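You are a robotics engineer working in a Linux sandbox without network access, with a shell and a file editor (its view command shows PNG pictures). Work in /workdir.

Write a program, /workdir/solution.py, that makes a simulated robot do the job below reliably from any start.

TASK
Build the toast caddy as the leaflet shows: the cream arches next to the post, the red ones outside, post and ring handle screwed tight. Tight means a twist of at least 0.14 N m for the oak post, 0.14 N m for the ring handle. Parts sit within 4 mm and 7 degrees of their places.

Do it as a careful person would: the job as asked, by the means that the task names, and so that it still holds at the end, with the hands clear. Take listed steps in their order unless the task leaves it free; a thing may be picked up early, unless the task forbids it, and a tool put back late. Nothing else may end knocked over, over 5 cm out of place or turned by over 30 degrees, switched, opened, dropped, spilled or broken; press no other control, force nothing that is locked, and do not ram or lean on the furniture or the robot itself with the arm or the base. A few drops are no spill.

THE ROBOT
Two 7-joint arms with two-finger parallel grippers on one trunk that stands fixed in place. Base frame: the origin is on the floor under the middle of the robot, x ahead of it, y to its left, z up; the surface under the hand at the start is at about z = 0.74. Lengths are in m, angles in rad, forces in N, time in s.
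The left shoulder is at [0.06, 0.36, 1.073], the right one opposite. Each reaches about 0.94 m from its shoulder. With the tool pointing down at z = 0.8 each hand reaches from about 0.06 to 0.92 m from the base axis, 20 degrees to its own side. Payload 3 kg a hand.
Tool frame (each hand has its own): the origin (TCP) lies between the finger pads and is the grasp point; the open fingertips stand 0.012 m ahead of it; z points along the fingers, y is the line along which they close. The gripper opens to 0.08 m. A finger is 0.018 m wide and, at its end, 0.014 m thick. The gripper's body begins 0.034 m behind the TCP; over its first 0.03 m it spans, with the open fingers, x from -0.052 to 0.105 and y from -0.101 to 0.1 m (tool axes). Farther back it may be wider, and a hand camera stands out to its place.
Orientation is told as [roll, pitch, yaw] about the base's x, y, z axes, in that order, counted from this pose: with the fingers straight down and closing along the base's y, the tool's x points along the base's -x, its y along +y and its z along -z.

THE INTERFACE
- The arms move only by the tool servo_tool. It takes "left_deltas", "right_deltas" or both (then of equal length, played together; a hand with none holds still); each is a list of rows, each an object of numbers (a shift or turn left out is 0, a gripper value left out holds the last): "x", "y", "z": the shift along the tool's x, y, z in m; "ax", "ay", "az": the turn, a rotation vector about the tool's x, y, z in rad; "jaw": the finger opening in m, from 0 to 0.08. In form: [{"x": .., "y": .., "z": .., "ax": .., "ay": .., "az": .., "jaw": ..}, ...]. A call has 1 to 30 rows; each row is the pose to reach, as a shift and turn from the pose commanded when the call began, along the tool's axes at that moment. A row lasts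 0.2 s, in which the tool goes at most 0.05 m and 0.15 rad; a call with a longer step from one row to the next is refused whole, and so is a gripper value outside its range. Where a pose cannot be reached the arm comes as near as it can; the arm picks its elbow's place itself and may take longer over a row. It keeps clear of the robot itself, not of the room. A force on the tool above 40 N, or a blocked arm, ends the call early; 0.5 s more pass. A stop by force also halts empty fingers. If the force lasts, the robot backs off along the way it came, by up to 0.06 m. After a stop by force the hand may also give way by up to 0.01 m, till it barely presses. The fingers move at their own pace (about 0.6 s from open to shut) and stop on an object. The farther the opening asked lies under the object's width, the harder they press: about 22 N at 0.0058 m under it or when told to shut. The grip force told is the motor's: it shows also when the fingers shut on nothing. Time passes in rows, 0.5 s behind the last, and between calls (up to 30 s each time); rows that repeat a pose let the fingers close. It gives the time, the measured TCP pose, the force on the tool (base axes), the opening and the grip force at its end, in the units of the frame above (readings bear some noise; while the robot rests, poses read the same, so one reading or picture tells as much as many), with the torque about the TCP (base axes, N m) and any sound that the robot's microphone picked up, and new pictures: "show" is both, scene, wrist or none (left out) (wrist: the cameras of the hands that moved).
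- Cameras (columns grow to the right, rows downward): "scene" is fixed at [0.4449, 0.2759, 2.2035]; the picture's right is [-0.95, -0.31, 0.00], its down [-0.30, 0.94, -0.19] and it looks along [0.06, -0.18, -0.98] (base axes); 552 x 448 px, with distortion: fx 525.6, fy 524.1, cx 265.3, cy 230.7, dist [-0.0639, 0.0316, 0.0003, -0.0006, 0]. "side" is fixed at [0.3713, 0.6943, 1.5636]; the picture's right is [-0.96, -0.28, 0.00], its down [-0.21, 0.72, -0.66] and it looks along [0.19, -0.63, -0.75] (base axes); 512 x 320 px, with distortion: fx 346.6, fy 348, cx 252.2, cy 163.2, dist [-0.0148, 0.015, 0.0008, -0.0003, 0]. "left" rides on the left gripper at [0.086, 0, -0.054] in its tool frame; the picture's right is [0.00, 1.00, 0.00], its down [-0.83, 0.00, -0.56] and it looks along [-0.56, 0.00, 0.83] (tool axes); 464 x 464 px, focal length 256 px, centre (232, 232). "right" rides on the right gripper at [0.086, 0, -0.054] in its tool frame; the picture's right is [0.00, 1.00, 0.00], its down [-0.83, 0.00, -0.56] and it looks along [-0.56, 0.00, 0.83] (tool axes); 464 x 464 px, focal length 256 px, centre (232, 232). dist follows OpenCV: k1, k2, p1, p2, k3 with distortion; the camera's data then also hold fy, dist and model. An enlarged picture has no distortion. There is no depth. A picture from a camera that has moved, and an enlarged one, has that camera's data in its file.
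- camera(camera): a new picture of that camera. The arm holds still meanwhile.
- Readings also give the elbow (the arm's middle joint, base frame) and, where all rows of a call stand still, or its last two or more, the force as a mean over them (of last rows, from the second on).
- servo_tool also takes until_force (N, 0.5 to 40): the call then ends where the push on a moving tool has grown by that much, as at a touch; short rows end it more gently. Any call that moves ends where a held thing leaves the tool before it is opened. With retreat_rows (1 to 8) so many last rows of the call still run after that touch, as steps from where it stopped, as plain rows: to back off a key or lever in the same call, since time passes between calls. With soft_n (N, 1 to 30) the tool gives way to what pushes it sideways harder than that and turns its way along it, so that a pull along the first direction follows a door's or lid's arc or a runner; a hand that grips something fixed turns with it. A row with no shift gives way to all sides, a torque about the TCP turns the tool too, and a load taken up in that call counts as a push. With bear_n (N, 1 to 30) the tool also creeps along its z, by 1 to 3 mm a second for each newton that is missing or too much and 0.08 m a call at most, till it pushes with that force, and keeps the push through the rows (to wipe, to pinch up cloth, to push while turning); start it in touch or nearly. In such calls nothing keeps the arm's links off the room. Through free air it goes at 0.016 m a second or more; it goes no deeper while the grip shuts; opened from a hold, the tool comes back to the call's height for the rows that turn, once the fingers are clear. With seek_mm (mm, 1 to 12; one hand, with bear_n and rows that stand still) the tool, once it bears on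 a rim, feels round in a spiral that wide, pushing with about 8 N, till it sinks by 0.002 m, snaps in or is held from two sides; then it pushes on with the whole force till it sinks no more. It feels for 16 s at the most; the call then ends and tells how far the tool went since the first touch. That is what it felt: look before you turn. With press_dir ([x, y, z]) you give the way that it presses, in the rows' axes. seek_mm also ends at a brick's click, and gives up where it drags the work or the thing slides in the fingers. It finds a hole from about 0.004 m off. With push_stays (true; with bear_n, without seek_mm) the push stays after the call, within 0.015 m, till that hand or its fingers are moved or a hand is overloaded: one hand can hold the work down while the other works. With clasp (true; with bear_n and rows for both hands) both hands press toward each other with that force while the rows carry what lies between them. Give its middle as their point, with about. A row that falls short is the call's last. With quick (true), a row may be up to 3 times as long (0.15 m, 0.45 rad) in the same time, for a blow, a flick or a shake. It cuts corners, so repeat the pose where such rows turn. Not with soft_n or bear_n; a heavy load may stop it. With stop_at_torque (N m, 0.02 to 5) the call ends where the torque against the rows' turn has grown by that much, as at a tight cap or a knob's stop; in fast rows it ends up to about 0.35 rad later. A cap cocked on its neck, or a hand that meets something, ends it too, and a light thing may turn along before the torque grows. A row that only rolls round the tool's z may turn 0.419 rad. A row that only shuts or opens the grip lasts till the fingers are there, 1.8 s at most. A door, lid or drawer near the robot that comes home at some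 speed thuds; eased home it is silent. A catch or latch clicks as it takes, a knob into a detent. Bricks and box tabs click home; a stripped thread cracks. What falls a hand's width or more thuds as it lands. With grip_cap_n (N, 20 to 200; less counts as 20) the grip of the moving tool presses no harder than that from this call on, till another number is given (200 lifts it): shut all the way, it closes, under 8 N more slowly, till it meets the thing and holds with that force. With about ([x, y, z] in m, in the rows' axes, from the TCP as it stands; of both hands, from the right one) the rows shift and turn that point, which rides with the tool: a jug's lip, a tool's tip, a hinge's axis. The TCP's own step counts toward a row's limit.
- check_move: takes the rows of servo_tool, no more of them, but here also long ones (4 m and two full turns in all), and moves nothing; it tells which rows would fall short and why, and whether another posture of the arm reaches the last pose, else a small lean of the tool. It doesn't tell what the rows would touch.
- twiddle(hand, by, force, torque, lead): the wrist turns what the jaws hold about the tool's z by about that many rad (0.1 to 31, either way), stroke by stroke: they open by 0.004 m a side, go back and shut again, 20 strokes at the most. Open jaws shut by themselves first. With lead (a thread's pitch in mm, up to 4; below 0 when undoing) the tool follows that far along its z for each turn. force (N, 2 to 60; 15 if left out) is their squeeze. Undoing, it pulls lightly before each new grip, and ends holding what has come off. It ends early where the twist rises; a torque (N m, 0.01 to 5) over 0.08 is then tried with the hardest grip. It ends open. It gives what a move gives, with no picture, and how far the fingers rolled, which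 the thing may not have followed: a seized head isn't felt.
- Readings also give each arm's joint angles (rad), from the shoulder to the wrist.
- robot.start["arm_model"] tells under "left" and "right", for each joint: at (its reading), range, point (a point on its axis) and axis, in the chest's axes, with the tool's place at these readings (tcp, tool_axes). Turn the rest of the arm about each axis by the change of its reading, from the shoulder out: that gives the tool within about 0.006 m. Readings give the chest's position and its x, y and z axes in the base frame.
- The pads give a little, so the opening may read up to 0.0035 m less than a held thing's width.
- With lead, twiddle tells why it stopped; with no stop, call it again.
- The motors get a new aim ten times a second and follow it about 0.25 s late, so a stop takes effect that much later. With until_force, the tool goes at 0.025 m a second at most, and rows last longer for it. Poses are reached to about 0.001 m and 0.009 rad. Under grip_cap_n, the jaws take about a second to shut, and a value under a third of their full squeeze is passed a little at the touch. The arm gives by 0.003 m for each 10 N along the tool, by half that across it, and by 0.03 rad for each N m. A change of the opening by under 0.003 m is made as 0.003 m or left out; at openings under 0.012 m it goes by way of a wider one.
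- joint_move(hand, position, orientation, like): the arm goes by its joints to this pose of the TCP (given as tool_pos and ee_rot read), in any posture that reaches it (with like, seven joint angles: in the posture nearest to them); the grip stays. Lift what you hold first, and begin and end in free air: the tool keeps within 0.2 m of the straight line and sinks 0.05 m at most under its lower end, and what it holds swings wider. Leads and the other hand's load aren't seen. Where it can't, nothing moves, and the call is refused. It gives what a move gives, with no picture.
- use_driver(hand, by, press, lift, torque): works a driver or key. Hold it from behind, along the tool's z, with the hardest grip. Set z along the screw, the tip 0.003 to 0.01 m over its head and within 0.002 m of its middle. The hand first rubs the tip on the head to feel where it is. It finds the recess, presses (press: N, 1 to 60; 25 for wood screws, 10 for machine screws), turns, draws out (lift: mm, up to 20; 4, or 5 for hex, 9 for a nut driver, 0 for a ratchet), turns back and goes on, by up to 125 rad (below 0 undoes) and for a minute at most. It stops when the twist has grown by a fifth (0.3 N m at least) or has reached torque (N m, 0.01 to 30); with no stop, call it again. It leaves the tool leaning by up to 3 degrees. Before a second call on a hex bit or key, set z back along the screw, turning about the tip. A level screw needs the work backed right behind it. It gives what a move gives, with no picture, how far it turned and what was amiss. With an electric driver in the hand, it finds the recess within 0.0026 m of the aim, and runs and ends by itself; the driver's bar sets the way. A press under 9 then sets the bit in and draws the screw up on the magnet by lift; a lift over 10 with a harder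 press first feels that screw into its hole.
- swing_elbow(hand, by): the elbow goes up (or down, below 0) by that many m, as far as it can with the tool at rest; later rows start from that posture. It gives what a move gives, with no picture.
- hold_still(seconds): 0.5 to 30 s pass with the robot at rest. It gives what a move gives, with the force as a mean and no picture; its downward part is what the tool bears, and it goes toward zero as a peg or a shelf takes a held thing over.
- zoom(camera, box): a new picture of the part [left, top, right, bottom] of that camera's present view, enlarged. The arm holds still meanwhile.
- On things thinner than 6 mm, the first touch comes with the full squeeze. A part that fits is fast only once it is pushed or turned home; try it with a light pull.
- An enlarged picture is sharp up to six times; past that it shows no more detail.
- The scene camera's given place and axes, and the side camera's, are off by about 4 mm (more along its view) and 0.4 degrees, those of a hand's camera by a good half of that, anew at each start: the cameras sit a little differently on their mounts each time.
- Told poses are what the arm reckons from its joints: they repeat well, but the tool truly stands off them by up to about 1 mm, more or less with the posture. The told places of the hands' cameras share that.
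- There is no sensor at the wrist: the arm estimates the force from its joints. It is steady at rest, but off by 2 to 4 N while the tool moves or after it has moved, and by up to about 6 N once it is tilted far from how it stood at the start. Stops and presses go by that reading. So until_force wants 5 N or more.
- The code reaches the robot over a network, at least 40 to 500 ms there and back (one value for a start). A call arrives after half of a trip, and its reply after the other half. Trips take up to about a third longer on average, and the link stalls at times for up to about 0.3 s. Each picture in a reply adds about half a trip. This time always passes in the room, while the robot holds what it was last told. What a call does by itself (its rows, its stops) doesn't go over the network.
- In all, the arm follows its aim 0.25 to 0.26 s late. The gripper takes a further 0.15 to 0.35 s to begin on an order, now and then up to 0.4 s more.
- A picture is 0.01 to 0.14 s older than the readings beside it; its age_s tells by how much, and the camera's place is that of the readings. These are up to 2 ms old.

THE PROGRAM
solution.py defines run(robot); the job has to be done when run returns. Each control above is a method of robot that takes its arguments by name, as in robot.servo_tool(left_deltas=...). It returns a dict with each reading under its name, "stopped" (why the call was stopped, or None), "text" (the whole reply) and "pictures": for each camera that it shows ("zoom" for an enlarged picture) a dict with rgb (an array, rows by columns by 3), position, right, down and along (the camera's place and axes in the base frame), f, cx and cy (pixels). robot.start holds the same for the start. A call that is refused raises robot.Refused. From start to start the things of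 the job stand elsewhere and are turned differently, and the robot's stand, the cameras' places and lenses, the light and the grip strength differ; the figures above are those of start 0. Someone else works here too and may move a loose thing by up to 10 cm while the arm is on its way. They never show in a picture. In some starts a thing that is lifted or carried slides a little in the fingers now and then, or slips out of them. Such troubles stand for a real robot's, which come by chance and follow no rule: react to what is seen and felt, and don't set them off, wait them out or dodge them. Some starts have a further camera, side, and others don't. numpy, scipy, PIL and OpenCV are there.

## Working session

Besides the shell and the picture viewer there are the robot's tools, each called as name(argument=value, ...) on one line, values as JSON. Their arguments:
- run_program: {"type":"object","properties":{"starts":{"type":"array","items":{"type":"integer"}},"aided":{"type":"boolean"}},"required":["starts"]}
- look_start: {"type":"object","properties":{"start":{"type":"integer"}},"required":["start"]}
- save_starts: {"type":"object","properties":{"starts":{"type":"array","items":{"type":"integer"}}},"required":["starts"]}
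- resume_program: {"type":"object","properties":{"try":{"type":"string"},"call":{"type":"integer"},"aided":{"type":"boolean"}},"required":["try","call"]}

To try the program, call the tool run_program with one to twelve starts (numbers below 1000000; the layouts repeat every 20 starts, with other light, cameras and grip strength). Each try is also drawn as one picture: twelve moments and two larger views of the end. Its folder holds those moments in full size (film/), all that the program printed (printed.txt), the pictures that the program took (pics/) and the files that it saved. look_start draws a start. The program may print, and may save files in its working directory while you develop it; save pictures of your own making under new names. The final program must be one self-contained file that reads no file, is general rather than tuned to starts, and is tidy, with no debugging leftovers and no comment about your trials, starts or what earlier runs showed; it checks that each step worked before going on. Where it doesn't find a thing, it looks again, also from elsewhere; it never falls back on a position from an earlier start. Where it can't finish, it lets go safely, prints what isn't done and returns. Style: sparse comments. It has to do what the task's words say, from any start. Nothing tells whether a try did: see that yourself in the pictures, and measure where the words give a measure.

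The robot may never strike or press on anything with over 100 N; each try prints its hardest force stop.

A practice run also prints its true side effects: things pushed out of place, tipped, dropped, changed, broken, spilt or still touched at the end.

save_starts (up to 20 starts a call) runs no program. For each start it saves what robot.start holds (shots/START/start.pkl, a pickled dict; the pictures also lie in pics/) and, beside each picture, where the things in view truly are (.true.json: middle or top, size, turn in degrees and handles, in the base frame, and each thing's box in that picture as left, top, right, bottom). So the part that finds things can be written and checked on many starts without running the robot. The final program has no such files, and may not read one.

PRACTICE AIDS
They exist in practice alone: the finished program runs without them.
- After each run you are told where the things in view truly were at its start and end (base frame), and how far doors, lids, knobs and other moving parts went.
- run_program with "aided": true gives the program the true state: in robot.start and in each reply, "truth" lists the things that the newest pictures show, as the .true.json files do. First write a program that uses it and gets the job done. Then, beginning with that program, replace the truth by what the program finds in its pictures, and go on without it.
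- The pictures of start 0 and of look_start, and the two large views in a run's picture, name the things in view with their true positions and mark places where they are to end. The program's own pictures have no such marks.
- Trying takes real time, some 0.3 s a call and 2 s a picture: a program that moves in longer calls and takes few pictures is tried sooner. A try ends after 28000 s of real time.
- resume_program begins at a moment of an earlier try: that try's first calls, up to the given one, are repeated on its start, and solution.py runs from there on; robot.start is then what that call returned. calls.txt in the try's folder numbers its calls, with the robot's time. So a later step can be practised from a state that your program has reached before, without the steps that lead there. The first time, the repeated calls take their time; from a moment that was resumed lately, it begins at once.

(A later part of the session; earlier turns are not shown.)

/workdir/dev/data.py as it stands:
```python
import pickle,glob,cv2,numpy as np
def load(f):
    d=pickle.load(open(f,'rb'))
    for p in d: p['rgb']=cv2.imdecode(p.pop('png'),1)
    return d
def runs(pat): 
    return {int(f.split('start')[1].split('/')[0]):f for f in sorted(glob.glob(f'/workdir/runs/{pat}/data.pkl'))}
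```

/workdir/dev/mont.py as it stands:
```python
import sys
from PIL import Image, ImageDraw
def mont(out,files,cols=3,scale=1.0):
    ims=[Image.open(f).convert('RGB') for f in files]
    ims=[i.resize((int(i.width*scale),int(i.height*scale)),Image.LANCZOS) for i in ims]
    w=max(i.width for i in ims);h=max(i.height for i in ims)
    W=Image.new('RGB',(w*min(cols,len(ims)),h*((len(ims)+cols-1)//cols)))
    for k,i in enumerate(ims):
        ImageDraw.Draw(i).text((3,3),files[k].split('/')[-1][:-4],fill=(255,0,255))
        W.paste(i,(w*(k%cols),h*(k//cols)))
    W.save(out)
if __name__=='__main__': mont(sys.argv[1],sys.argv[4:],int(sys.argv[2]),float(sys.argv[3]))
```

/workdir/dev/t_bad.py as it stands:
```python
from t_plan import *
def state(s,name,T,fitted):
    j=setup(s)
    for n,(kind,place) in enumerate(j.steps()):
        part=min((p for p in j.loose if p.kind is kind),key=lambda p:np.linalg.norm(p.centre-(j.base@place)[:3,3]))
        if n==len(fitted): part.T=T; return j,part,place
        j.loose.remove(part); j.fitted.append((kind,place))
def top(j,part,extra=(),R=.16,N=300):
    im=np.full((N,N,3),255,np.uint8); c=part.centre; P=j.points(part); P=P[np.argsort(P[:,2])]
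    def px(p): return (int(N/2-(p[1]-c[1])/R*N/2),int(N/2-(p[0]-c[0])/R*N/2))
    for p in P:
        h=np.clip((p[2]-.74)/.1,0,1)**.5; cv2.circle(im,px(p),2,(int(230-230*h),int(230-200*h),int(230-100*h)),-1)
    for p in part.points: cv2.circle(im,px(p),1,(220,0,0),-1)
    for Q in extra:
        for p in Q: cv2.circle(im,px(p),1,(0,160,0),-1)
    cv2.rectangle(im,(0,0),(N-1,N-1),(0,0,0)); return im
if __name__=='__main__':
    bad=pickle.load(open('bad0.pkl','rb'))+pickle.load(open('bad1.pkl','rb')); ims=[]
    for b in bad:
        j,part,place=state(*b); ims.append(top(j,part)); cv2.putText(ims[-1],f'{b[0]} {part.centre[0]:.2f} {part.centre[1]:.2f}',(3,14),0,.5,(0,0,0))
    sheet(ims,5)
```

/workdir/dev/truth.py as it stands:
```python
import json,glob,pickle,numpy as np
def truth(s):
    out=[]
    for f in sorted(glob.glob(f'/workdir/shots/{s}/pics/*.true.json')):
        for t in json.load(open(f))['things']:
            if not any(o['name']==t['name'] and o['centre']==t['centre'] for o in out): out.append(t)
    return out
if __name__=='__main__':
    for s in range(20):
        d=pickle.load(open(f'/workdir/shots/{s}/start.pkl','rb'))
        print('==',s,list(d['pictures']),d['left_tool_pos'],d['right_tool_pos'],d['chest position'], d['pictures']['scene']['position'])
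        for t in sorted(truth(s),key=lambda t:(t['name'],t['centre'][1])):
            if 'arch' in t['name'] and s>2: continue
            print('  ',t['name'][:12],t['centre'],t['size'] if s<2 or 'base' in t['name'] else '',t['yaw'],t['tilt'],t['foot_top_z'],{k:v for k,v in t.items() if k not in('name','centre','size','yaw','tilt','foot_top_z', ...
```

View /workdir/runs/018_start27/film.png

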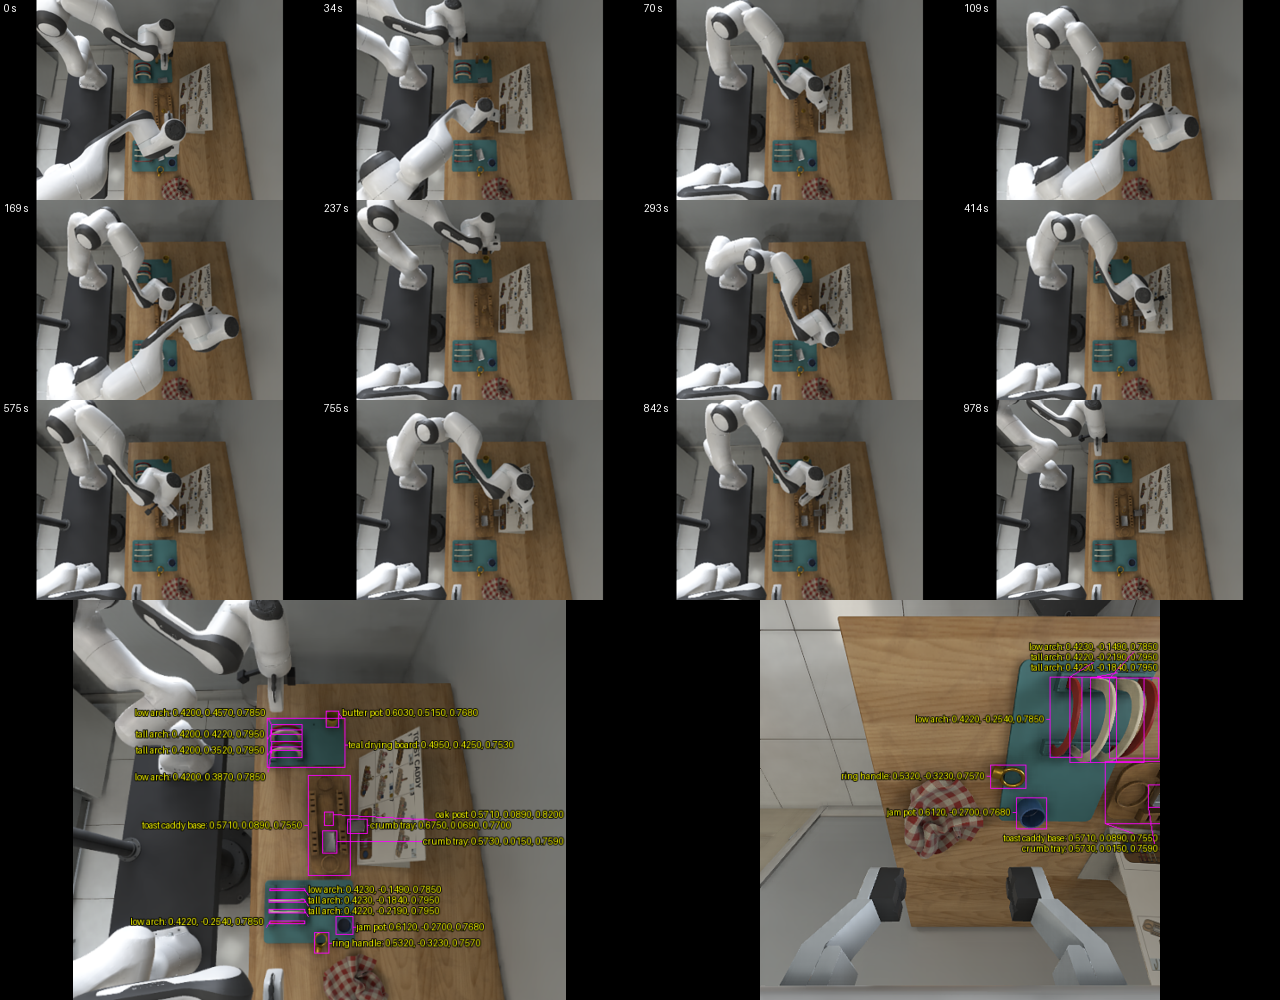

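```bash
cd /workdir/dev; head -40 /tmp/l28.txt; echo; grep -v "true\|search" /tmp/l34.txt | head -90; cat t_plan.py; cat t_nudge.py
```

```text
9 t60 chose left oak post [469 296 810] 3.0 16 0.025 [0 0 102] [0.02 0.00 -1.00]
14 t98 DROP oak post [475 32 889]
22 t139 search oak post 0.56 [473 125 810] [0.01 0.00 1.00]  ..#20
23 t139   true [473 127 810] err 2 tilt 0 1
24 t146 chose right oak post [473 125 810] 3.8 16 0.025 [0 0 102] [-0.01 -0.00 -1.00]
[oak ok] 48 t312 chose left crumb tray [567 208 753] 3.0 1 0.046 [15.0 0.0 17.0] [0.02 -0.01 -1.00]
[crumb ok] 63 t362 chose right crumb tray [535 -350 755] 2.6 1 0.046 [15.0 0.0 18.5] [-0.28 -0.06 -0.96]
[crumb ok] 78 t415 chose right cream arch [371 139 796] 4.1 2 0.005 [31 0 90] [-0.43 -0.05 -0.90]
[cream ok] 93 t465 chose right cream arch [363 -377 797] 3.2 2 0.005 [40 0 85] [-0.56 -0.01 -0.83]
[cream ok] 108 t521 chose right cream arch [364 -412 796] 3.6 2 0.005 [40 0 85] [-0.57 -0.01 -0.82]
113 t546 DROP cream arch [472 -260 940]
121 t579 search cream arch 0.9 [556 -268 755] [-0.07 -1.00 0.06]  ..#66
122 t579   true [557 -268 755] err 1 tilt 87 87
123 t579 chose right cream arch [556 -268 755] 1.6 0 0.014 [0 0 88] [-0.00 -0.06 -1.00]
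128 t610 hand over 6
[cream ok] 143 t674 chose left cream arch [365 208 796] 3.1 2 0.005 [31 0 90] [-0.44 -0.04 -0.90]
148 t703 DROP cream arch [408 137 1020]
158 t748 search cream arch 0.94 [426 205 771] [0.90 -0.17 -0.40]  ..#82
159 t748   true [426 206 771] err 1 tilt 114 114
160 t748 PRINT no cream arch in sight that can be picked up
167 t790 search cream arch 1.0 [426 205 771] [0.90 -0.17 -0.40]  ..#87
168 t790   true [426 206 771] err 1 tilt 114 114
169 t790 PRINT no cream arch in sight that can be picked up
176 t833 search cream arch 1.0 [426 205 771] [0.90 -0.17 -0.40]  ..#92
177 t833   true [426 206 771] err 1 tilt 114 114
178 t833 PRINT no cream arch in sight that can be picked up
185 t876 search cream arch 0.99 [426 205 771] [0.90 -0.17 -0.41]  ..#97
186 t876   true [426 206 771] err 1 tilt 114 114
187 t876 PRINT no cream arch in sight that can be picked up
194 t924 search cream arch 1.0 [426 205 771] [0.90 -0.17 -0.40]  ..#102
195 t924   true [426 206 771] err 1 tilt 114 114
196 t924 PRINT no cream arch in sight that can be picked up
203 t968 search cream arch 1.0 [426 205 771] [0.90 -0.17 -0.40]  ..#107
204 t968   true [426 206 771] err 1 tilt 114 114
205 t968 PRINT no cream arch in sight that can be picked up
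212 t1010 search cream arch 1.0 [426 205 771] [0.90 -0.17 -0.41]  ..#112
213 t1010   true [426 206 771] err 1 tilt 114 114
214 t1010 PRINT no cream arch in sight that can be picked up
221 t1060 search cream arch 1 [426 205 771] [0.90 -0.17 -0.41]  ..#117
222 t1060   true [426 206 771] err 1 tilt 114 114

9 t44 chose left oak post [529 317 808] 3.4 16 0.025 [0 0 102] [0.03 0.00 -1.00]
[oak ok] 33 t189 chose left crumb tray [620 206 753] 3.0 1 0.046 [15.0 0.0 17.0] [0.00 0.01 -1.00]
[crumb ok] 48 t230 chose right crumb tray [594 -352 753] 2.9 1 0.046 [15.0 0.0 17.0] [0.03 -0.01 -1.00]
53 t247 DROP crumb tray [572 -321 840]
63 t274 chose right crumb tray [595 -348 754] 2.9 1 0.046 [15.0 0.0 17.0] [-0.00 -0.03 -1.00]
[crumb ok] 78 t319 chose left cream arch [424 164 795] 3.9 2 0.005 [31 0 90] [-0.43 -0.02 -0.90]
[cream ok] 93 t369 chose right cream arch [420 -385 795] 3.4 2 0.005 [31 0 90] [-0.44 0.00 -0.90]
[cream ok] 108 t414 chose right cream arch [421 -421 796] 4.0 2 0.005 [40 0 85] [-0.56 -0.00 -0.83]
[cream ok] 123 t456 chose left cream arch [421 234 795] 3.3 1 0.005 [31 0 90] [-0.43 -0.02 -0.90]
[cream ok] 138 t512 chose right red arch [420 -349 785] 3.2 2 0.005 [40 0 64] [-0.56 0.02 -0.83]
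143 t532 DROP red arch [606 -22 980]
164 t604 chose right red arch [551 -59 805] 2.3 2 0.005 [40 0 64] [0.49 -0.28 -0.83]
168 t617 met [0.0 -0.3 -13.1] [-6.6 2.7 5.8] [-2.1 0.5 4.1] [0.18 0.26 0.02] (-0.0006 0.03)
169 t618 PRINT the fingers met something on the way to the red arch
178 t646 chose left red arch [551 -60 806] 1.8 2 0.005 [40 0 64] [0.49 -0.27 -0.83]
182 t660 met [-0.1 -0.3 -13.2] [-3.4 -0.5 3.8] [-0.70 0.30 0.50] [0.02 -0.09 0.28] (-0.00066 0.03)
183 t661 PRINT the fingers met something on the way to the red arch
192 t686 chose right red arch [551 -59 806] 1.4 2 0.005 [40 0 64] [0.52 -0.27 -0.81]
196 t700 met [-0.0 -0.6 -13.4] [0.3 -2.7 0.7] [-1.2 0.7 1.3] [0.18 0.15 -0.01] (-0.00081 0.03)
197 t702 PRINT the fingers met something on the way to the red arch
206 t730 chose left red arch [551 -59 806] 0.74 2 0.005 [40 0 64] [0.51 -0.28 -0.81]
211 t751 PRINT the fingers did not close on the red arch
220 t775 PRINT no red arch in sight that can be picked up
250 t861 chose right red arch [422 -456 784] 3.2 2 0.005 [40 0 64] [-0.59 0.01 -0.80]
[red ok] 273 t912 chose left red arch [419 268 783] 3.3 2 0.005 [31 0 69] [-0.44 -0.03 -0.90]
[red ok] 304 t959 chose left red arch [422 198 784] 2.0 0 0.005 [-38 0 54] [-0.48 -0.05 -0.88]
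309 t980 REPLY stopped in row 1 (left hand): the held thing left the tool
319 t1012 chose left red arch [422 199 784] 3.1 1 0.005 [40 0 64] [-0.56 -0.02 -0.83]
[red ok] 334 t1070 chose right red arch [552 -57 806] 0.34 0 0.005 [56 0 16] [0.46 -0.16 -0.88]
338 t1082 met [-1.0 -1.4 -18.0] [-1.2 -4.9 -3.8] [-0.7 1.9 1.6] [0.16 0.07 -0.11] (-0.0023 0.0065)
339 t1083 PRINT the fingers met something on the way to the red arch
348 t1108 chose right red arch [551 -57 807] 0.38 0 0.005 [52 0 29] [0.23 -0.12 -0.97]
352 t1121 met [1 0 -32] [3.7 -0.6 -5.9] [-0.3 -0.1 1.2] [0.14 0.13 0.15] (-0.0027 0.0039)
353 t1122 PRINT the fingers met something on the way to the red arch
362 t1140 chose right red arch [551 -57 806] 0.15 0 0.005 [52 0 29] [0.69 -0.19 -0.70]
366 t1158 met [1 -0 -20] [-0.6 1.7 0.7] [-0.1 -0.2 2.6] [0.38 0.19 0.03] (-0.0012 0.021)
367 t1159 PRINT the fingers met something on the way to the red arch
376 t1192 chose left red arch [551 -57 806] -0.7 0 0.005 [48 0 41] [0.46 -0.16 -0.88]
380 t1204 met [-0 0 -24] [0.5 3.8 4.0] [-1.2 -1.2 1.4] [0.27 -0.06 0.36] (-0.0016 0.018)
381 t1206 PRINT the fingers met something on the way to the red arch
390 t1227 PRINT no red arch in sight that can be picked up
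399 t1256 chose right red arch [552 -57 806] 0.4 0 0.005 [56 0 16] [0.45 -0.17 -0.87]
403 t1270 met [-0 -1 -21] [8.1 2.4 -2.7] [-0.4 1.8 0.0] [0.21 0.21 -0.16] (-0.0012 0.0048)
404 t1272 PRINT the fingers met something on the way to the red arch
413 t1295 chose right red arch [552 -57 807] 0.99 0 0.005 [48 0 41] [0.23 -0.12 -0.97]
417 t1312 met [-1 0 -27] [-4.4 -1.8 1.1] [1.5 0.0 1.2] [0.09 0.07 0.08] (-0.0024 0.013)
418 t1313 PRINT the fingers met something on the way to the red arch
427 t1330 chose right red arch [553 -57 807] 0.86 0 0.005 [52 0 29] [0.46 -0.16 -0.88]
431 t1346 PRINT the red arch is not where it was
440 t1373 chose right red arch [552 -57 807] 0.39 0 0.005 [52 0 29] [0.23 -0.12 -0.97]
444 t1389 met [0 0 -33] [-4.6 -3.6 5.9] [1.2 0.9 2.5] [0.12 0.20 -0.14] (-0.0023 0.0035)
445 t1390 PRINT the fingers met something on the way to the red arch
454 t1408 chose right red arch [553 -57 807] 0.84 0 0.005 [52 0 29] [0.46 -0.15 -0.88]
458 t1423 met [0 -1 -24] [11.7 0.3 -0.6] [-0.7 0.8 3.6] [0.04 -0.02 -0.13] (-0.0021 0.014)
459 t1424 PRINT the fingers met something on the way to the red arch
468 t1446 PRINT no red arch in sight that can be picked up
477 t1471 chose right red arch [552 -57 807] 0.46 0 0.005 [52 0 29] [0.23 -0.11 -0.97]
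481 t1489 met [-0 0 -31] [-7.3 -2.6 -6.5] [0.8 -0.7 4.8] [0.27 0.20 0.05] (-0.0025 0.0049)
482 t1490 PRINT the fingers met something on the way to the red arch
491 t1514 chose right red arch [553 -57 806] 0.81 0 0.005 [52 0 29] [0.46 -0.16 -0.88]
495 t1528 met [0 0 -25] [1.8 5.3 2.5] [-0.4 0.5 3.8] [0.15 0.01 -0.03] (-0.0019 0.014)
496 t1530 PRINT the fingers met something on the way to the red arch
505 t1554 chose right red arch [553 -57 806] 0.47 0 0.005 [56 0 15] [0.46 -0.16 -0.87]
509 t1571 met [-0 -1 -21] [-1.9 4.8 1.9] [0.60 1.00 -0.30] [0.26 0.13 -0.23] (-0.0013 0.0061)
510 t1572 PRINT the fingers met something on the way to the red arch
519 t1594 chose right red arch [551 -57 807] -0.62 0 0.005 [52 0 29] [0.23 -0.12 -0.97]
523 t1608 met [-0 -0 -32] [-2.1 0.1 0.3] [0.1 0.0 1.5] [0.25 -0.19 0.01] (-0.0021 0.0042)
524 t1610 PRINT the fingers met something on the way to the red arch
533 t1631 PRINT no red arch in sight that can be picked up
542 t1660 chose right red arch [552 -57 806] 0.38 0 0.005 [52 0 29] [0.23 -0.12 -0.97]
546 t1676 met [0 0 -31] [2.6 -0.3 0.9] [0.1 0.4 2.0] [0.10 0.18 -0.05] (-0.0028 0.005)
547 t1678 PRINT the fingers met something on the way to the red arch
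556 t1695 chose right red arch [552 -57 807] 0.74 0 0.005 [48 0 41] [0.69 -0.19 -0.70]
560 t1714 met [0.5 -0.5 -18.1] [1.6 -2.0 3.9] [-0.3 1.5 3.4] [0.16 0.15 -0.08] (-0.0022 0.027)
561 t1715 PRINT the fingers met something on the way to the red arch
570 t1741 chose right red arch [552 -57 806] 0.42 0 0.005 [56 0 16] [0.46 -0.16 -0.88]
574 t1756 met [-1.1 -0.4 -19.5] [0.3 -3.5 -4.7] [0.2 1.5 0.9] [0.03 0.11 -0.15] (-0.0015 0.0051)
575 t1758 PRINT the fingers met something on the way to the red arch
584 t1781 chose right red arch [553 -57 807] 0.82 0 0.005 [52 0 29] [0.46 -0.16 -0.88]
588 t1796 met [1 -1 -25] [3.5 -3.4 1.6] [0.4 -0.6 1.9] [0.13 0.11 0.07] (-0.0019 0.014)
589 t1798 PRINT the fingers met something on the way to the red arch
590 t1798 PRINT Not done: the red arch could not be fitted. Not fitted: 1 red arch, 1 jam pot, 1 butter pot, 1 ring handle
from off import *
from truth import truth
import pickle
class R:
    class Refused(Exception): pass
K={'tall arch':TALL,'low arch':LOW,'jam pot':JAM,'butter pot':BUTTER,'crumb tray':TRAY,'ring handle':RING,'oak post':POST}
def setup(s):
    r=R(); r.start=pickle.load(open(f'/workdir/shots/{s}/start.pkl','rb')); j=Job(r)
    for t in truth(s):
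        c=np.array(t['centre']); Y=rz(np.radians(t['yaw']))
        if 'base' in t['name']: j.base=pose(c-[0,0,.015])@Y
        elif 'leaflet' in t['name']: j.leaflet=pose([*c[:2],TABLE])@Y@rz(np.pi/2)@shift(-.0965)
        elif 'board' in t['name']:
            sx,sy=t['size'][:2]; g=np.mgrid[-sx/2:sx/2:.006,-sy/2:sy/2:.006,0:1].reshape(3,-1).T; j.boards=np.r_[j.boards,apply(pose([*c[:2],.746])@Y,g)]
        elif t['name'] in K:
            k=K[t['name']]
            if k in (TALL,LOW): Y=Y@rz(np.pi/2)
            if k is RING: Y=Y@rx(np.radians(t['tilt']))
            j.loose.append(Part(k,pose(c)@Y@pose(-k.centre)))
    j.racks=[p.T for p in j.loose if p.kind in(TALL,LOW)]
    for a in j.arms: a.reaches=lambda *g:True
    j.park=lambda a:None
    return j
if __name__=='__main__':
  for s in (map(int,sys.argv[1:]) if sys.argv[1:] else range(20)):
    j=setup(s); t0=time.time(); e,r=j.far_end(); out=[f'{r:.3f}']
    if r>REACH+.005: j.base=j.base@shift(-e*min((r-REACH)/.85,.09))
    for kind,place in j.steps():
        plan=next(j.options([p for p in j.loose if p.kind is kind],place),None)
        if not plan: out.append(kind.name[:4]+' NONE'); part=next(p for p in j.loose if p.kind is kind)
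        else:
            arm,part=plan.arm,plan.part
            ex='' if plan.fits else f'x{len(j.exchanges(arm,part,inv(plan.pick),plan.grasp.width,place))} w{plan.grasp.width*1e3:.0f} z{(part.T@plan.pick)[2,2]:.2f}'
            if ex or plan.score<2.4: out.append(f'{kind.name[:2]}{arm.name[0].upper()}:{plan.score:.1f}{ex}')
        j.loose.remove(part); j.fitted.append((kind,place))
    print(s,' '.join(out),f'{time.time()-t0:.0f}s',flush=True)
from t_bad import *
bad=pickle.load(open('bad0.pkl','rb'))+pickle.load(open('bad1.pkl','rb')); ims=[]
for b in bad:
    if b[1]!='oak post': continue
    j,part,place=state(*b); t0=time.time(); n=next(j.nudges(part,place),None)
    ims.append(top(j,part,[apply(T,cloud(hand_pieces(.003)[:8],.008,200)) for T in n[1:]] if n else [],R=.22)); print(b[0],bool(n),round(time.time()-t0),end='; ')
sheet(ims,5)
```

```bash
cd /workdir/dev; sed -n 330,645p p2.py
```

```text
    D = pose(-centre) @ inv(guess) @ T @ pose(centre)
    x, spread, share = np.r_[D[:3, 3], rotvec(D[:3, :3])], np.array(spread), 0.0
    for reach in reaches:
        matches = [m for m in (matcher(v, nudged(guess, centre, x), reach) for v in views) if m]
        if not matches:
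            return T, 0.0
        pixel = np.concatenate([m.view.scale(apply(T, m.points)) for m in matches])
        noise = np.maximum(0.5 * pixel, max(reach / 5, 2e-4))
        weight = np.concatenate([m.weight * min(1, 40 / len(m.weight)) for m in matches])

        def misses(x):
            trial = nudged(guess, centre, x)
            return np.concatenate([m.misses(trial) for m in matches])

        r = misses(x)
        J = np.array([(misses(x + 1e-5 * e) - r) / 1e-5 for e in np.eye(6)]).T
        step = np.zeros(6)
        for k in range(6):
            w = weight / noise ** 2 / (1 + ((r + J @ step) / (noise * max(1.5, 5 - k))) ** 2) ** 2
            step = -np.linalg.solve((J.T * w) @ J + np.diag(spread ** -2.0), (J.T * w) @ r + x / spread ** 2)
        x = x + step
        strong = np.concatenate([m.weight for m in matches]) > 0.3
        share = np.sum(strong & (np.abs(r + J @ step) < np.maximum(1.2 * pixel, 7e-4))) / max(len(r), 25)
    return nudged(guess, centre, x), share


def fit_base(views, T, spread=(0.005, 0.005, 0.001, 0.002, 0.002, 0.03), reaches=(0.004, 0.002, 0.0012, 0.001)):
    return refine(match_base, views, T, T, np.zeros(3), spread, reaches)


def fit_thing(views, kind, T, spread, reaches=(0.006, 0.004, 0.002, 0.0012), guess=None, centre=None):
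    return refine(lambda view, T, reach: match_thing(view, kind, T, reach), views, T, T if guess is None else guess,
                  kind.centre if centre is None else centre, spread, reaches)


def find_base(views):
    """Correlate the base's edges with the pictures, laid flat at the height of each."""
    cell = 0.002
    xs, ys = np.arange(0.15, 1.0, cell), np.arange(-0.55, 0.55, cell)
    grid = np.stack(np.meshgrid(xs, ys, indexing="ij"), -1)
    slopes = {}
    for z in set(BASE_POINTS[:, 2]):
        total, seen = 0, 0
        for view in views:
            uv = view.project(np.dstack([grid, np.full(grid.shape[:2], TABLE + z)]))
            light = cv2.GaussianBlur(sample(view.light, uv), (0, 0), 0.6)
            free = cv2.erode(sample(view.free, uv), np.ones((5, 5), np.uint8))
            wood = cv2.dilate(sample(view.mask("wood"), uv), np.ones((3, 3), np.uint8))
            total, seen = total + np.tanh(np.array(np.gradient(light)) / 0.15) * free * wood, seen + free
        slopes[z] = (total / np.maximum(seen, 1)).astype(np.float32)
    best, pad = (0, None), 100
    for yaw in np.radians(np.arange(-90, 90, 1.5)):
        cells = np.round(apply(rz(yaw), BASE_POINTS)[:, :2] / cell).astype(int) + pad
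        score = np.zeros((len(xs) - 2 * pad, len(ys) - 2 * pad), np.float32)
        for (i, j), z, (a, b, _) in zip(cells, BASE_POINTS[:, 2], apply(rz(yaw), BASE_INWARD)):
            gx, gy = slopes[z][:, i:i + score.shape[0], j:j + score.shape[1]]
            score += np.float32(a) * gx + np.float32(b) * gy
        i, j = np.unravel_index(score.argmax(), score.shape)
        if score[i, j] > best[0]:
            best = score[i, j], shift(xs[i + pad], ys[j + pad], TABLE) @ rz(yaw)
    return fit_base(views, best[1]) if best[0] else (None, 0.0)


def find_loaded(views, base, fitted):
    """Where a base has gone whose edges are largely hidden, from the parts that it carries."""
    rng, count = np.random.default_rng(4), 20000
    masks = {kind: [{m: small_patches(view, kind, m) for m in kind.samples} for view in views] for kind, _ in fitted}

    def marks(poses):
        return sum(coverage(views, masks[kind], kind, poses @ place) for kind, place in fitted)

    poses = base @ poses_from(rng.uniform(-0.11, 0.11, (count, 3)) * [1, 1, 0], np.outer(rng.normal(0, 0.3, count), UP))
    poses, score = climb(marks, poses[np.argsort(-marks(poses))[:30]], np.zeros(3), [0.006, 0.006, 0, 0, 0, 0.05], (2, 1, 0.5, 0.25), 60)
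    T = poses[score.argmax()]
    pieces = [piece for kind, place in fitted for piece in moved(kind.pieces, T @ place)]
    return fit_base([view.behind(pieces) for view in views], T)


def calibrate(views, base):
    """Find how a hand's camera sits on its mount, from views of the base."""
    arm = views[0].arm
    fits = [fit_base([view], base, (0.005, 0.005, 0.005, 0.01, 0.01, 0.02), (0.006, 0.004, 0.002, 0.0012)) for view in views]
    matches = [match_base(view, T, 0.001) for view, (T, share) in zip(views, fits) if share > 0.3]
    spread = np.r_[[0.003] * 3, [0.005] * 3, 0.01, 0.01, 0.0007, 3e-4, 3e-4, 0.03, ([5e-4] * 3 + [1e-3] * 3) * len(matches)]

    def misses(x):
        steps = (x * spread).reshape(-1, 6)
        T, out = nudged(base, np.zeros(3), steps[1]), [x]
        for m, error in zip(matches, steps[2:]):
            r = m.misses(T, nudged(m.view.told, np.zeros(3), steps[0] + error)) / 3e-4
            out.append(np.sign(r) * np.sqrt(0.4 * m.weight * np.log1p(r ** 2)))
        return np.concatenate(out)

    steps = (least_squares(misses, np.zeros(len(spread))).x * spread).reshape(-1, 6)
    arm.mount = steps[0]
    return nudged(base, np.zeros(3), steps[1]), len(matches)


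def find_leaflet(views):
    """The tent's foot is a straight edge between paper and table, of known length."""
    rng = np.random.default_rng(0)
    along = np.linspace(-0.2, 0.2, 17)
    paper = np.c_[np.full(17, 0.002), along, np.full(17, 0.004)]
    front = paper * [-4, 1, 0]
    ends = box((0, 0.01), (-0.23, -0.222, 0.222, 0.23), (0,))

    def marks(places):
        poses = turns_about(UP, places[:, 2])
        poses[:, :3, 3] = np.c_[places[:, :2], np.full(len(places), TABLE)]
        total = 0
        for view in views:
            a, b, c = (view.project(spread_over(poses, points)) for points in (paper, front, ends))
            edge = sample(view.mask("paper"), a) * sample(view.mask("wood"), b)
            total = total + ((edge - 0.4) * sample(view.free, a) * sample(view.free, b)).sum(1)
            total = total - (sample(view.mask("paper"), c) * sample(view.free, c)).sum(1)
        return total

    places = rng.uniform([0.55, -0.4, -0.6], [1.05, 0.4, 0.6], (30000, 3))
    for size in (1, 0.5, 0.25):
        places = places[np.argsort(-marks(places))[:20]].repeat(100, 0) + rng.normal(0, size, (2000, 3)) * [0.005, 0.03, 0.03]
    score = marks(places)
    x, y, yaw = places[score.argmax()]
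    return shift(x, y, TABLE) @ rz(yaw) if score.max() > 4 else None


def find_boards(views):
    """Points just under the top of the drying boards."""
    grid = np.mgrid[0.1:1.0:0.006, -0.8:0.8:0.006, BOARD:BOARD + 1].transpose(1, 2, 3, 0)[:, :, 0]
    votes = sum(sample(view.mask("teal") - view.mask("wood"), view.project(grid)) * view.shows(grid) for view in views)
    return grid[binary_closing(binary_opening(votes > 0.5, np.ones((3, 3))), np.ones((15, 15)))] - 0.002 * UP


def poses_from(shifts, turns):
    poses = np.tile(np.eye(4), (*shifts.shape[:-1], 1, 1))
    poses[..., :3, 3], poses[..., :3, :3] = shifts, turn(turns.reshape(-1, 3)).reshape(*turns.shape, 3)
    return poses


def turns_about(axis, angles):
    return poses_from(np.zeros((len(angles), 3)), np.outer(angles, axis))


def spread_over(poses, points):
    return points @ poses[:, :3, :3].transpose(0, 2, 1) + poses[:, None, :3, 3]


def small_patches(view, kind, material):
    """The material's mask over the table, without areas that are too broad for this kind of thing."""
    mask = view.mask(material) * view.free
    if material == "wood":
        return mask
    broad = 0.08 if kind in HOLLOW else 0.045
    size = int(broad * view.f / (view.lens[2, 3] - TABLE - 0.03)) | 1
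    mask = mask - cv2.morphologyEx(cv2.blur(mask, (3, 3)), cv2.MORPH_OPEN, np.ones((size, size), np.uint8))
    return np.maximum(mask, 0) * view.mask("table")


def coverage(views, masks, kind, poses, strict=True):
    """For each pose, how well the thing's inside shows its own colours."""
    score = 1.0
    for material, points in kind.samples.items():
        world, hit, seen = spread_over(poses, points), 0, 0
        for view, own in zip(views, masks):
            shown = view.shows(world)
            hit, seen = hit + (sample(own[material], view.project(world)) * shown).mean(1), seen + shown.mean(1)
        share = hit / np.maximum(seen, 0.6)
        trim = len(kind.samples) > 1 and material != "wood"
        score = score * (1 - 0.7 * (1 - np.tanh(3 * share)) * np.minimum(seen + strict, 1) if trim else share)
    return score


def flanks(views, poses, blur):
    """For each pose of the post, which has the table's colour, how clearly its long edges show."""
    axis, total, seen = spread_over(poses, np.outer(np.linspace(0.022, 0.106, 7), UP)), 0, 0
    for view in views:
        side, shown = unit(np.cross(poses[:, None, :3, 2], axis - view.lens[:3, 3])), view.shows(axis)
        for way in (side, -side):
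            inner, outer = (sample(view.rgb, view.project(axis + (0.0125 + d) * way)) for d in (-blur, blur))
            total, seen = total + (np.tanh(np.linalg.norm(inner - outer, axis=2) / 30) * shown).mean(1), seen + shown.mean(1)
    return total / np.maximum(seen, 2)


def proposals(view, masks, kind, rests, rng, tries=3000):
    """Random resting poses that put a point of the thing on a pixel of its colour."""
    for material in (m for m in kind.samples if m != "wood"):
        pixels = np.argwhere(cv2.blur(masks[material], (2, 2)) > 0.6)[:, ::-1] + 0.0
        pixels = pixels[np.all(np.abs(view.ground(pixels, TABLE + 0.02)[:, :2] - [0.6, 0]) < [0.42, 0.8], axis=1)]
        for rest in rests if len(pixels) else ():
            T = turns_about(UP, rng.uniform(-np.pi, np.pi, tries)) @ rest
            T[:, 2, 3] = rng.choice([TABLE, BOARD], tries) - apply(rest, kind.cloud)[:, 2].min()
            points = np.einsum("nij,nj->ni", T[:, :3, :3], rng.choice(kind.samples[material], tries)) + T[:, :3, 3]
            T[:, :3, 3] += view.ground(rng.choice(pixels, tries), points[:, 2]) - points
            yield T


def climb(marks, poses, centre, spread, sizes, count):
    """Random search round each pose for a better mark; spread is along and about the pose's own axes."""
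    rng = np.random.default_rng(2)
    for size in sizes:
        steps = rng.normal(0, size, (len(poses), count, 6)) * spread
        steps[:, 0] = 0
        trials = poses[:, None] @ poses_from(centre + steps[..., :3], steps[..., 3:]) @ pose(-centre)
        score = marks(trials.reshape(-1, 4, 4)).reshape(len(poses), count)
        poses = trials[np.arange(len(poses)), score.argmax(1)]
    return poses, score.max(1)


def find(views, kind, rests, count):
    """Resting poses at which things of this kind show, best first, each with a mark from 0 to 1."""
    rng = np.random.default_rng(1)
    masks = [{m: small_patches(view, kind, m) for m in kind.samples} for view in views]
    poses = [T for view, own in zip(views, masks) for T in proposals(view, own, kind, rests, rng)]
    if not poses:
        return []
    poses, marks = np.concatenate(poses), partial(coverage, views, masks, kind)
    score, found = marks(poses), []
    for _ in range(2 * count + 3 * len(rests) + 5):
        if score.max() < 0.2:
            break
        T = poses[score.argmax()]
        near = 0.015 if kind in ARCHES and T[2, 2] > 0.9 else 0.022
        score[(np.linalg.norm(poses[:, :3, 3] - T[:3, 3], axis=1) < near) & (np.abs(poses[:, 2, 2] - T[2, 2]) < 0.5)] = 0
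        upright = np.abs(T[2, :3]) > 0.8
        T = climb(marks, T[None], kind.centre, np.r_[0.08 * kind.radius * ~upright, 0.2 * upright], (1, 0.6, 0.4, 0.25), 200)[0][0]
        T, share = fit_thing(views, kind, T, slack(kind, T), (0.008, 0.005, 0.003))
        usual = abs(T[2, 2] - rests[0][2, 2]) < 0.6
        found.append((share * marks(T[None])[0] * (1 if usual else 0.8), T))
    best = []
    for mark, T in best_first(found):
        if all(np.linalg.norm(apply(T, kind.centre) - apply(other, kind.centre)) > 0.017 for _, other in best):
            best.append((mark, T))
    return best[:count]


def find_fallen(views, kind, others, near, reach):
    """Poses of any tilt at which the thing shows, with their marks. Starts from the room that has its colours in all views."""
    rng, cell = np.random.default_rng(3), 0.004
    masks = [{m: small_patches(view, kind, m) for m in kind.samples} for view in views]
    low, high = near[:2] - reach, near[:2] + reach
    grid, away = np.mgrid[low[0]:high[0]:cell, low[1]:high[1]:cell, TABLE + 0.002:TABLE + 0.16:cell].transpose(1, 2, 3, 0), {}
    shown, taken = [view.shows(grid) for view in views], np.zeros(grid.shape[:3], bool)

    def cells(points):
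        return tuple(np.moveaxis(np.clip(np.round((points - grid[0, 0, 0]) / cell).astype(int), 0, np.array(taken.shape) - 1), -1, 0))

    taken[cells(others)] = True
    taken = binary_dilation(taken)
    for material in (m for m in kind.samples if m != "wood"):
        hit = sum(sample(own[material], view.project(grid)) * s for view, own, s in zip(views, masks, shown))
        filled = (hit > np.maximum(0.6 * sum(shown), 1.3)) & ~taken
        if filled.any():
            away[material] = distance_transform_edt(~filled) * cell
    if not away:
        return []

    def closeness(poses):
        score = 0
        for material, distances in away.items():
            world = spread_over(poses, kind.samples[material][:24])
            weight = 0.2 if kind is POST and material == "steel" else 1
            score = score + weight * (np.exp(-distances[cells(world)] / 0.008) * (world[..., 2] > TABLE - 0.004)).mean(1)
        return score * flanks(views, poses, 0.003) * (poses[:, 2, 3] + 0.11 * poses[:, 2, 2] > TABLE + 0.005) if kind is POST else score

    def marks(poses):
        world = spread_over(poses, kind.cloud[::len(kind.cloud) // 40])
        score = coverage(views, masks, kind, poses) * (~taken[cells(world)] & (world[..., 2] > TABLE - 0.004)).mean(1)
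        return score * np.tanh(2 * flanks(views, poses, 0.0015)) if kind is POST else score

    count, material = 30000, next(iter(away))
    poses = turns_about(UP, rng.uniform(-np.pi, np.pi, count)) @ rng.choice(kind.rests, count)
    poses = poses @ poses_from(np.zeros((count, 3)), rng.normal(0, 1, (count, 3)) * rng.choice([0.05, 0.4, 1.2], (count, 1)))
    poses[:, :3, 3] = rng.choice(grid[away[material] == 0], count)
    poses = poses @ poses_from(-rng.choice(kind.samples[material], count), np.zeros((count, 3)))
    poses = poses[np.argsort(-closeness(poses))[:300]]
    poses, _ = climb(closeness, poses, kind.centre, FALLEN, (2, 1.5, 1, 0.7), 40)
    poses, score = climb(marks, poses, kind.centre, FALLEN, (0.8, 0.5), 20)
    found = []
    for _ in range(12):
        T = poses[score.argmax()]
        alike = np.abs(poses[:, :3, 2] @ T[:3, 2]) > 0.96
        score[alike & (np.linalg.norm(spread_over(poses, kind.centre[None])[:, 0] - apply(T, kind.centre), axis=1) < 0.012)] = 0
        T = climb(marks, T[None], kind.centre, FALLEN, (0.6, 0.4, 0.25), 150)[0][0]
        for way in [T] + [nudged(T, kind.centre, np.r_[0, 0, 0, np.pi, 0, 0])] * (kind in (BUTTER, JAM)):
            if kind is TRAY and way[2, 2] < 0:
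                way = nudged(way, TRAY_RIM.mean(0), np.r_[0, 0, 0, np.pi, 0, 0])
            way, share = fit_thing(views, kind, way, FALLEN, (0.007, 0.005, 0.003, 0.002, 0.0012))
            found.append((share * marks(way[None])[0], way))
    return found


def track(views, kind, guess, spread, centre=None):
    """The pose near a guess at which a thing shows best, with its mark."""
    centre = kind.centre if centre is None else centre
    masks = [{m: view.mask(m) for m in kind.samples} for view in views]

    def marks(poses):
        steps = pose(-centre) @ inv(guess) @ poses @ pose(centre)
        steps = np.c_[steps[:, :3, 3], rotvec(steps[:, :3, :3])] / spread
        return coverage(views, masks, kind, poses, False) - 0.004 * (steps ** 2).sum(1)

    found = []
    for start, trust in ((guess, 1.15), (climb(marks, guess[None], centre, spread, (1.5, 1, 0.6, 0.3), 300)[0][0], 1)):
        T, share = fit_thing(views, kind, start, spread, (0.005, 0.003, 0.002, 0.001, 0.001), guess, centre)
        mark = share * coverage(views, masks, kind, T[None], False)[0]
        found.append((trust * mark * share, mark, T))
    return max(found, key=lambda item: item[0])[1:]


def slack(kind, T):
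    """How loosely a resting thing's guess is held in a fit, along and about its own axes."""
    upright = np.abs(T[2, :3]) > 0.8
    held_up = kind in (TALL, LOW, POST) and T[2, 2] > 0.9
    spin = 0.05 if held_up else 0.2
    return np.r_[np.where(upright, 0.003, 0.007), np.where(upright, spin, 0.02 if held_up else 0.12)]
```

```bash
cd /workdir/dev; cat t_bad.py; cat off.py; R=../runs; ls $R/018_start28/o158* $R/018_start27/o076* $R/018_start34/o16* | tr '\n' ' '; python mont.py m.png 4 0.7 $R/018_start28/o158_*.jpg $R/018_start27/o076_*.jpg $(ls $R/018_start34/o176_*.jpg)
```

```text
from t_plan import *
def state(s,name,T,fitted):
    j=setup(s)
    for n,(kind,place) in enumerate(j.steps()):
        part=min((p for p in j.loose if p.kind is kind),key=lambda p:np.linalg.norm(p.centre-(j.base@place)[:3,3]))
        if n==len(fitted): part.T=T; return j,part,place
        j.loose.remove(part); j.fitted.append((kind,place))
def top(j,part,extra=(),R=.16,N=300):
    im=np.full((N,N,3),255,np.uint8); c=part.centre; P=j.points(part); P=P[np.argsort(P[:,2])]
    def px(p): return (int(N/2-(p[1]-c[1])/R*N/2),int(N/2-(p[0]-c[0])/R*N/2))
    for p in P:
        h=np.clip((p[2]-.74)/.1,0,1)**.5; cv2.circle(im,px(p),2,(int(230-230*h),int(230-200*h),int(230-100*h)),-1)
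    for p in part.points: cv2.circle(im,px(p),1,(220,0,0),-1)
    for Q in extra:
        for p in Q: cv2.circle(im,px(p),1,(0,160,0),-1)
    cv2.rectangle(im,(0,0),(N-1,N-1),(0,0,0)); return im
if __name__=='__main__':
    bad=pickle.load(open('bad0.pkl','rb'))+pickle.load(open('bad1.pkl','rb')); ims=[]
    for b in bad:
        j,part,place=state(*b); ims.append(top(j,part)); cv2.putText(ims[-1],f'{b[0]} {part.centre[0]:.2f} {part.centre[1]:.2f}',(3,14),0,.5,(0,0,0))
    sheet(ims,5)
import sys,time,os,re,glob; sys.path.insert(0,'/workdir/dev')
for f in ('p1','p2','p3','p4'): exec(compile(open(f'/workdir/dev/{f}.py').read(),f,'exec'))
from data import load,runs
np.set_printoptions(suppress=True,linewidth=170,precision=2)
def note(*a,**k): pass
class FA:
    def __init__(s,name): s.name=name; s.mount=np.zeros(6); s.cast=np.zeros(2)
def views_of(d,idx=None):
    arms={h:FA(h) for h in('left','right')}; out=[]
    for p in d:
        if 'mount' in p: arms[p['hand']].mount=p['mount']; arms[p['hand']].cast=p['cast']
    for i in (range(len(d)) if idx is None else idx):
        p=d[i]; a=arms[p['hand']]; a.tool=p['tool']; a.width=p['width']
        v=View(p,a); v.tag=p['tag']; v.truth=p['truth']; v.p=p; v.n=i; out.append(v)
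    return arms,out
def overlay(v,items,scale=1):
    im=cv2.resize(v.p['rgb'],None,fx=scale,fy=scale,interpolation=cv2.INTER_CUBIC)
    for kind,T in items:
        P=BASE_POINTS[v.shows(apply(T,BASE_POINTS))] if kind is None else outline(v,kind,T)[0]
        if len(P):
            for q in v.project(apply(T,P)): cv2.circle(im,tuple(int(c) for c in np.clip((q*scale-.5)*16,-1e5,1e5)),12,(255,0,255),-1,cv2.LINE_AA,4)
    return im
def sheet(ims,cols,f='/workdir/dev/m.png'):
    ims=list(ims)
    while len(ims)%cols: ims.append(ims[0]*0)
    cv2.imwrite(f,np.vstack([np.hstack(ims[i:i+cols]) for i in range(0,len(ims),cols)])[...,::-1])
def flat(v,T,z,x0,x1,y0,y1,res=0.0002):
    g=np.stack(np.meshgrid(np.arange(x0,x1,res)+res/2,np.arange(y1,y0,-res)-res/2),-1)
    return np.clip(sample(v.p['rgb'].astype(np.float32),v.project(apply(T,np.dstack([g,np.full(g.shape[:2],z)])))),0,255)
../runs/018_start27/o076_42.jpg ../runs/018_start27/o076_43.jpg ../runs/018_start27/o076_44.jpg ../runs/018_start27/o076_45.jpg ../runs/018_start28/o158_79.jpg ../runs/018_start28/o158_80.jpg ../runs/018_start28/o158_81.jpg ../runs/018_start28/o158_82.jpg ../runs/018_start34/o162_87.jpg ../runs/018_start34/o162_88.jpg ../runs/018_start34/o162_89.jpg ../runs/018_start34/o162_90.jpg ../runs/018_start34/o166_91.jpg ../runs/018_start34/o167_91.jpg ../runs/018_start34/o167_92.jpg 
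```

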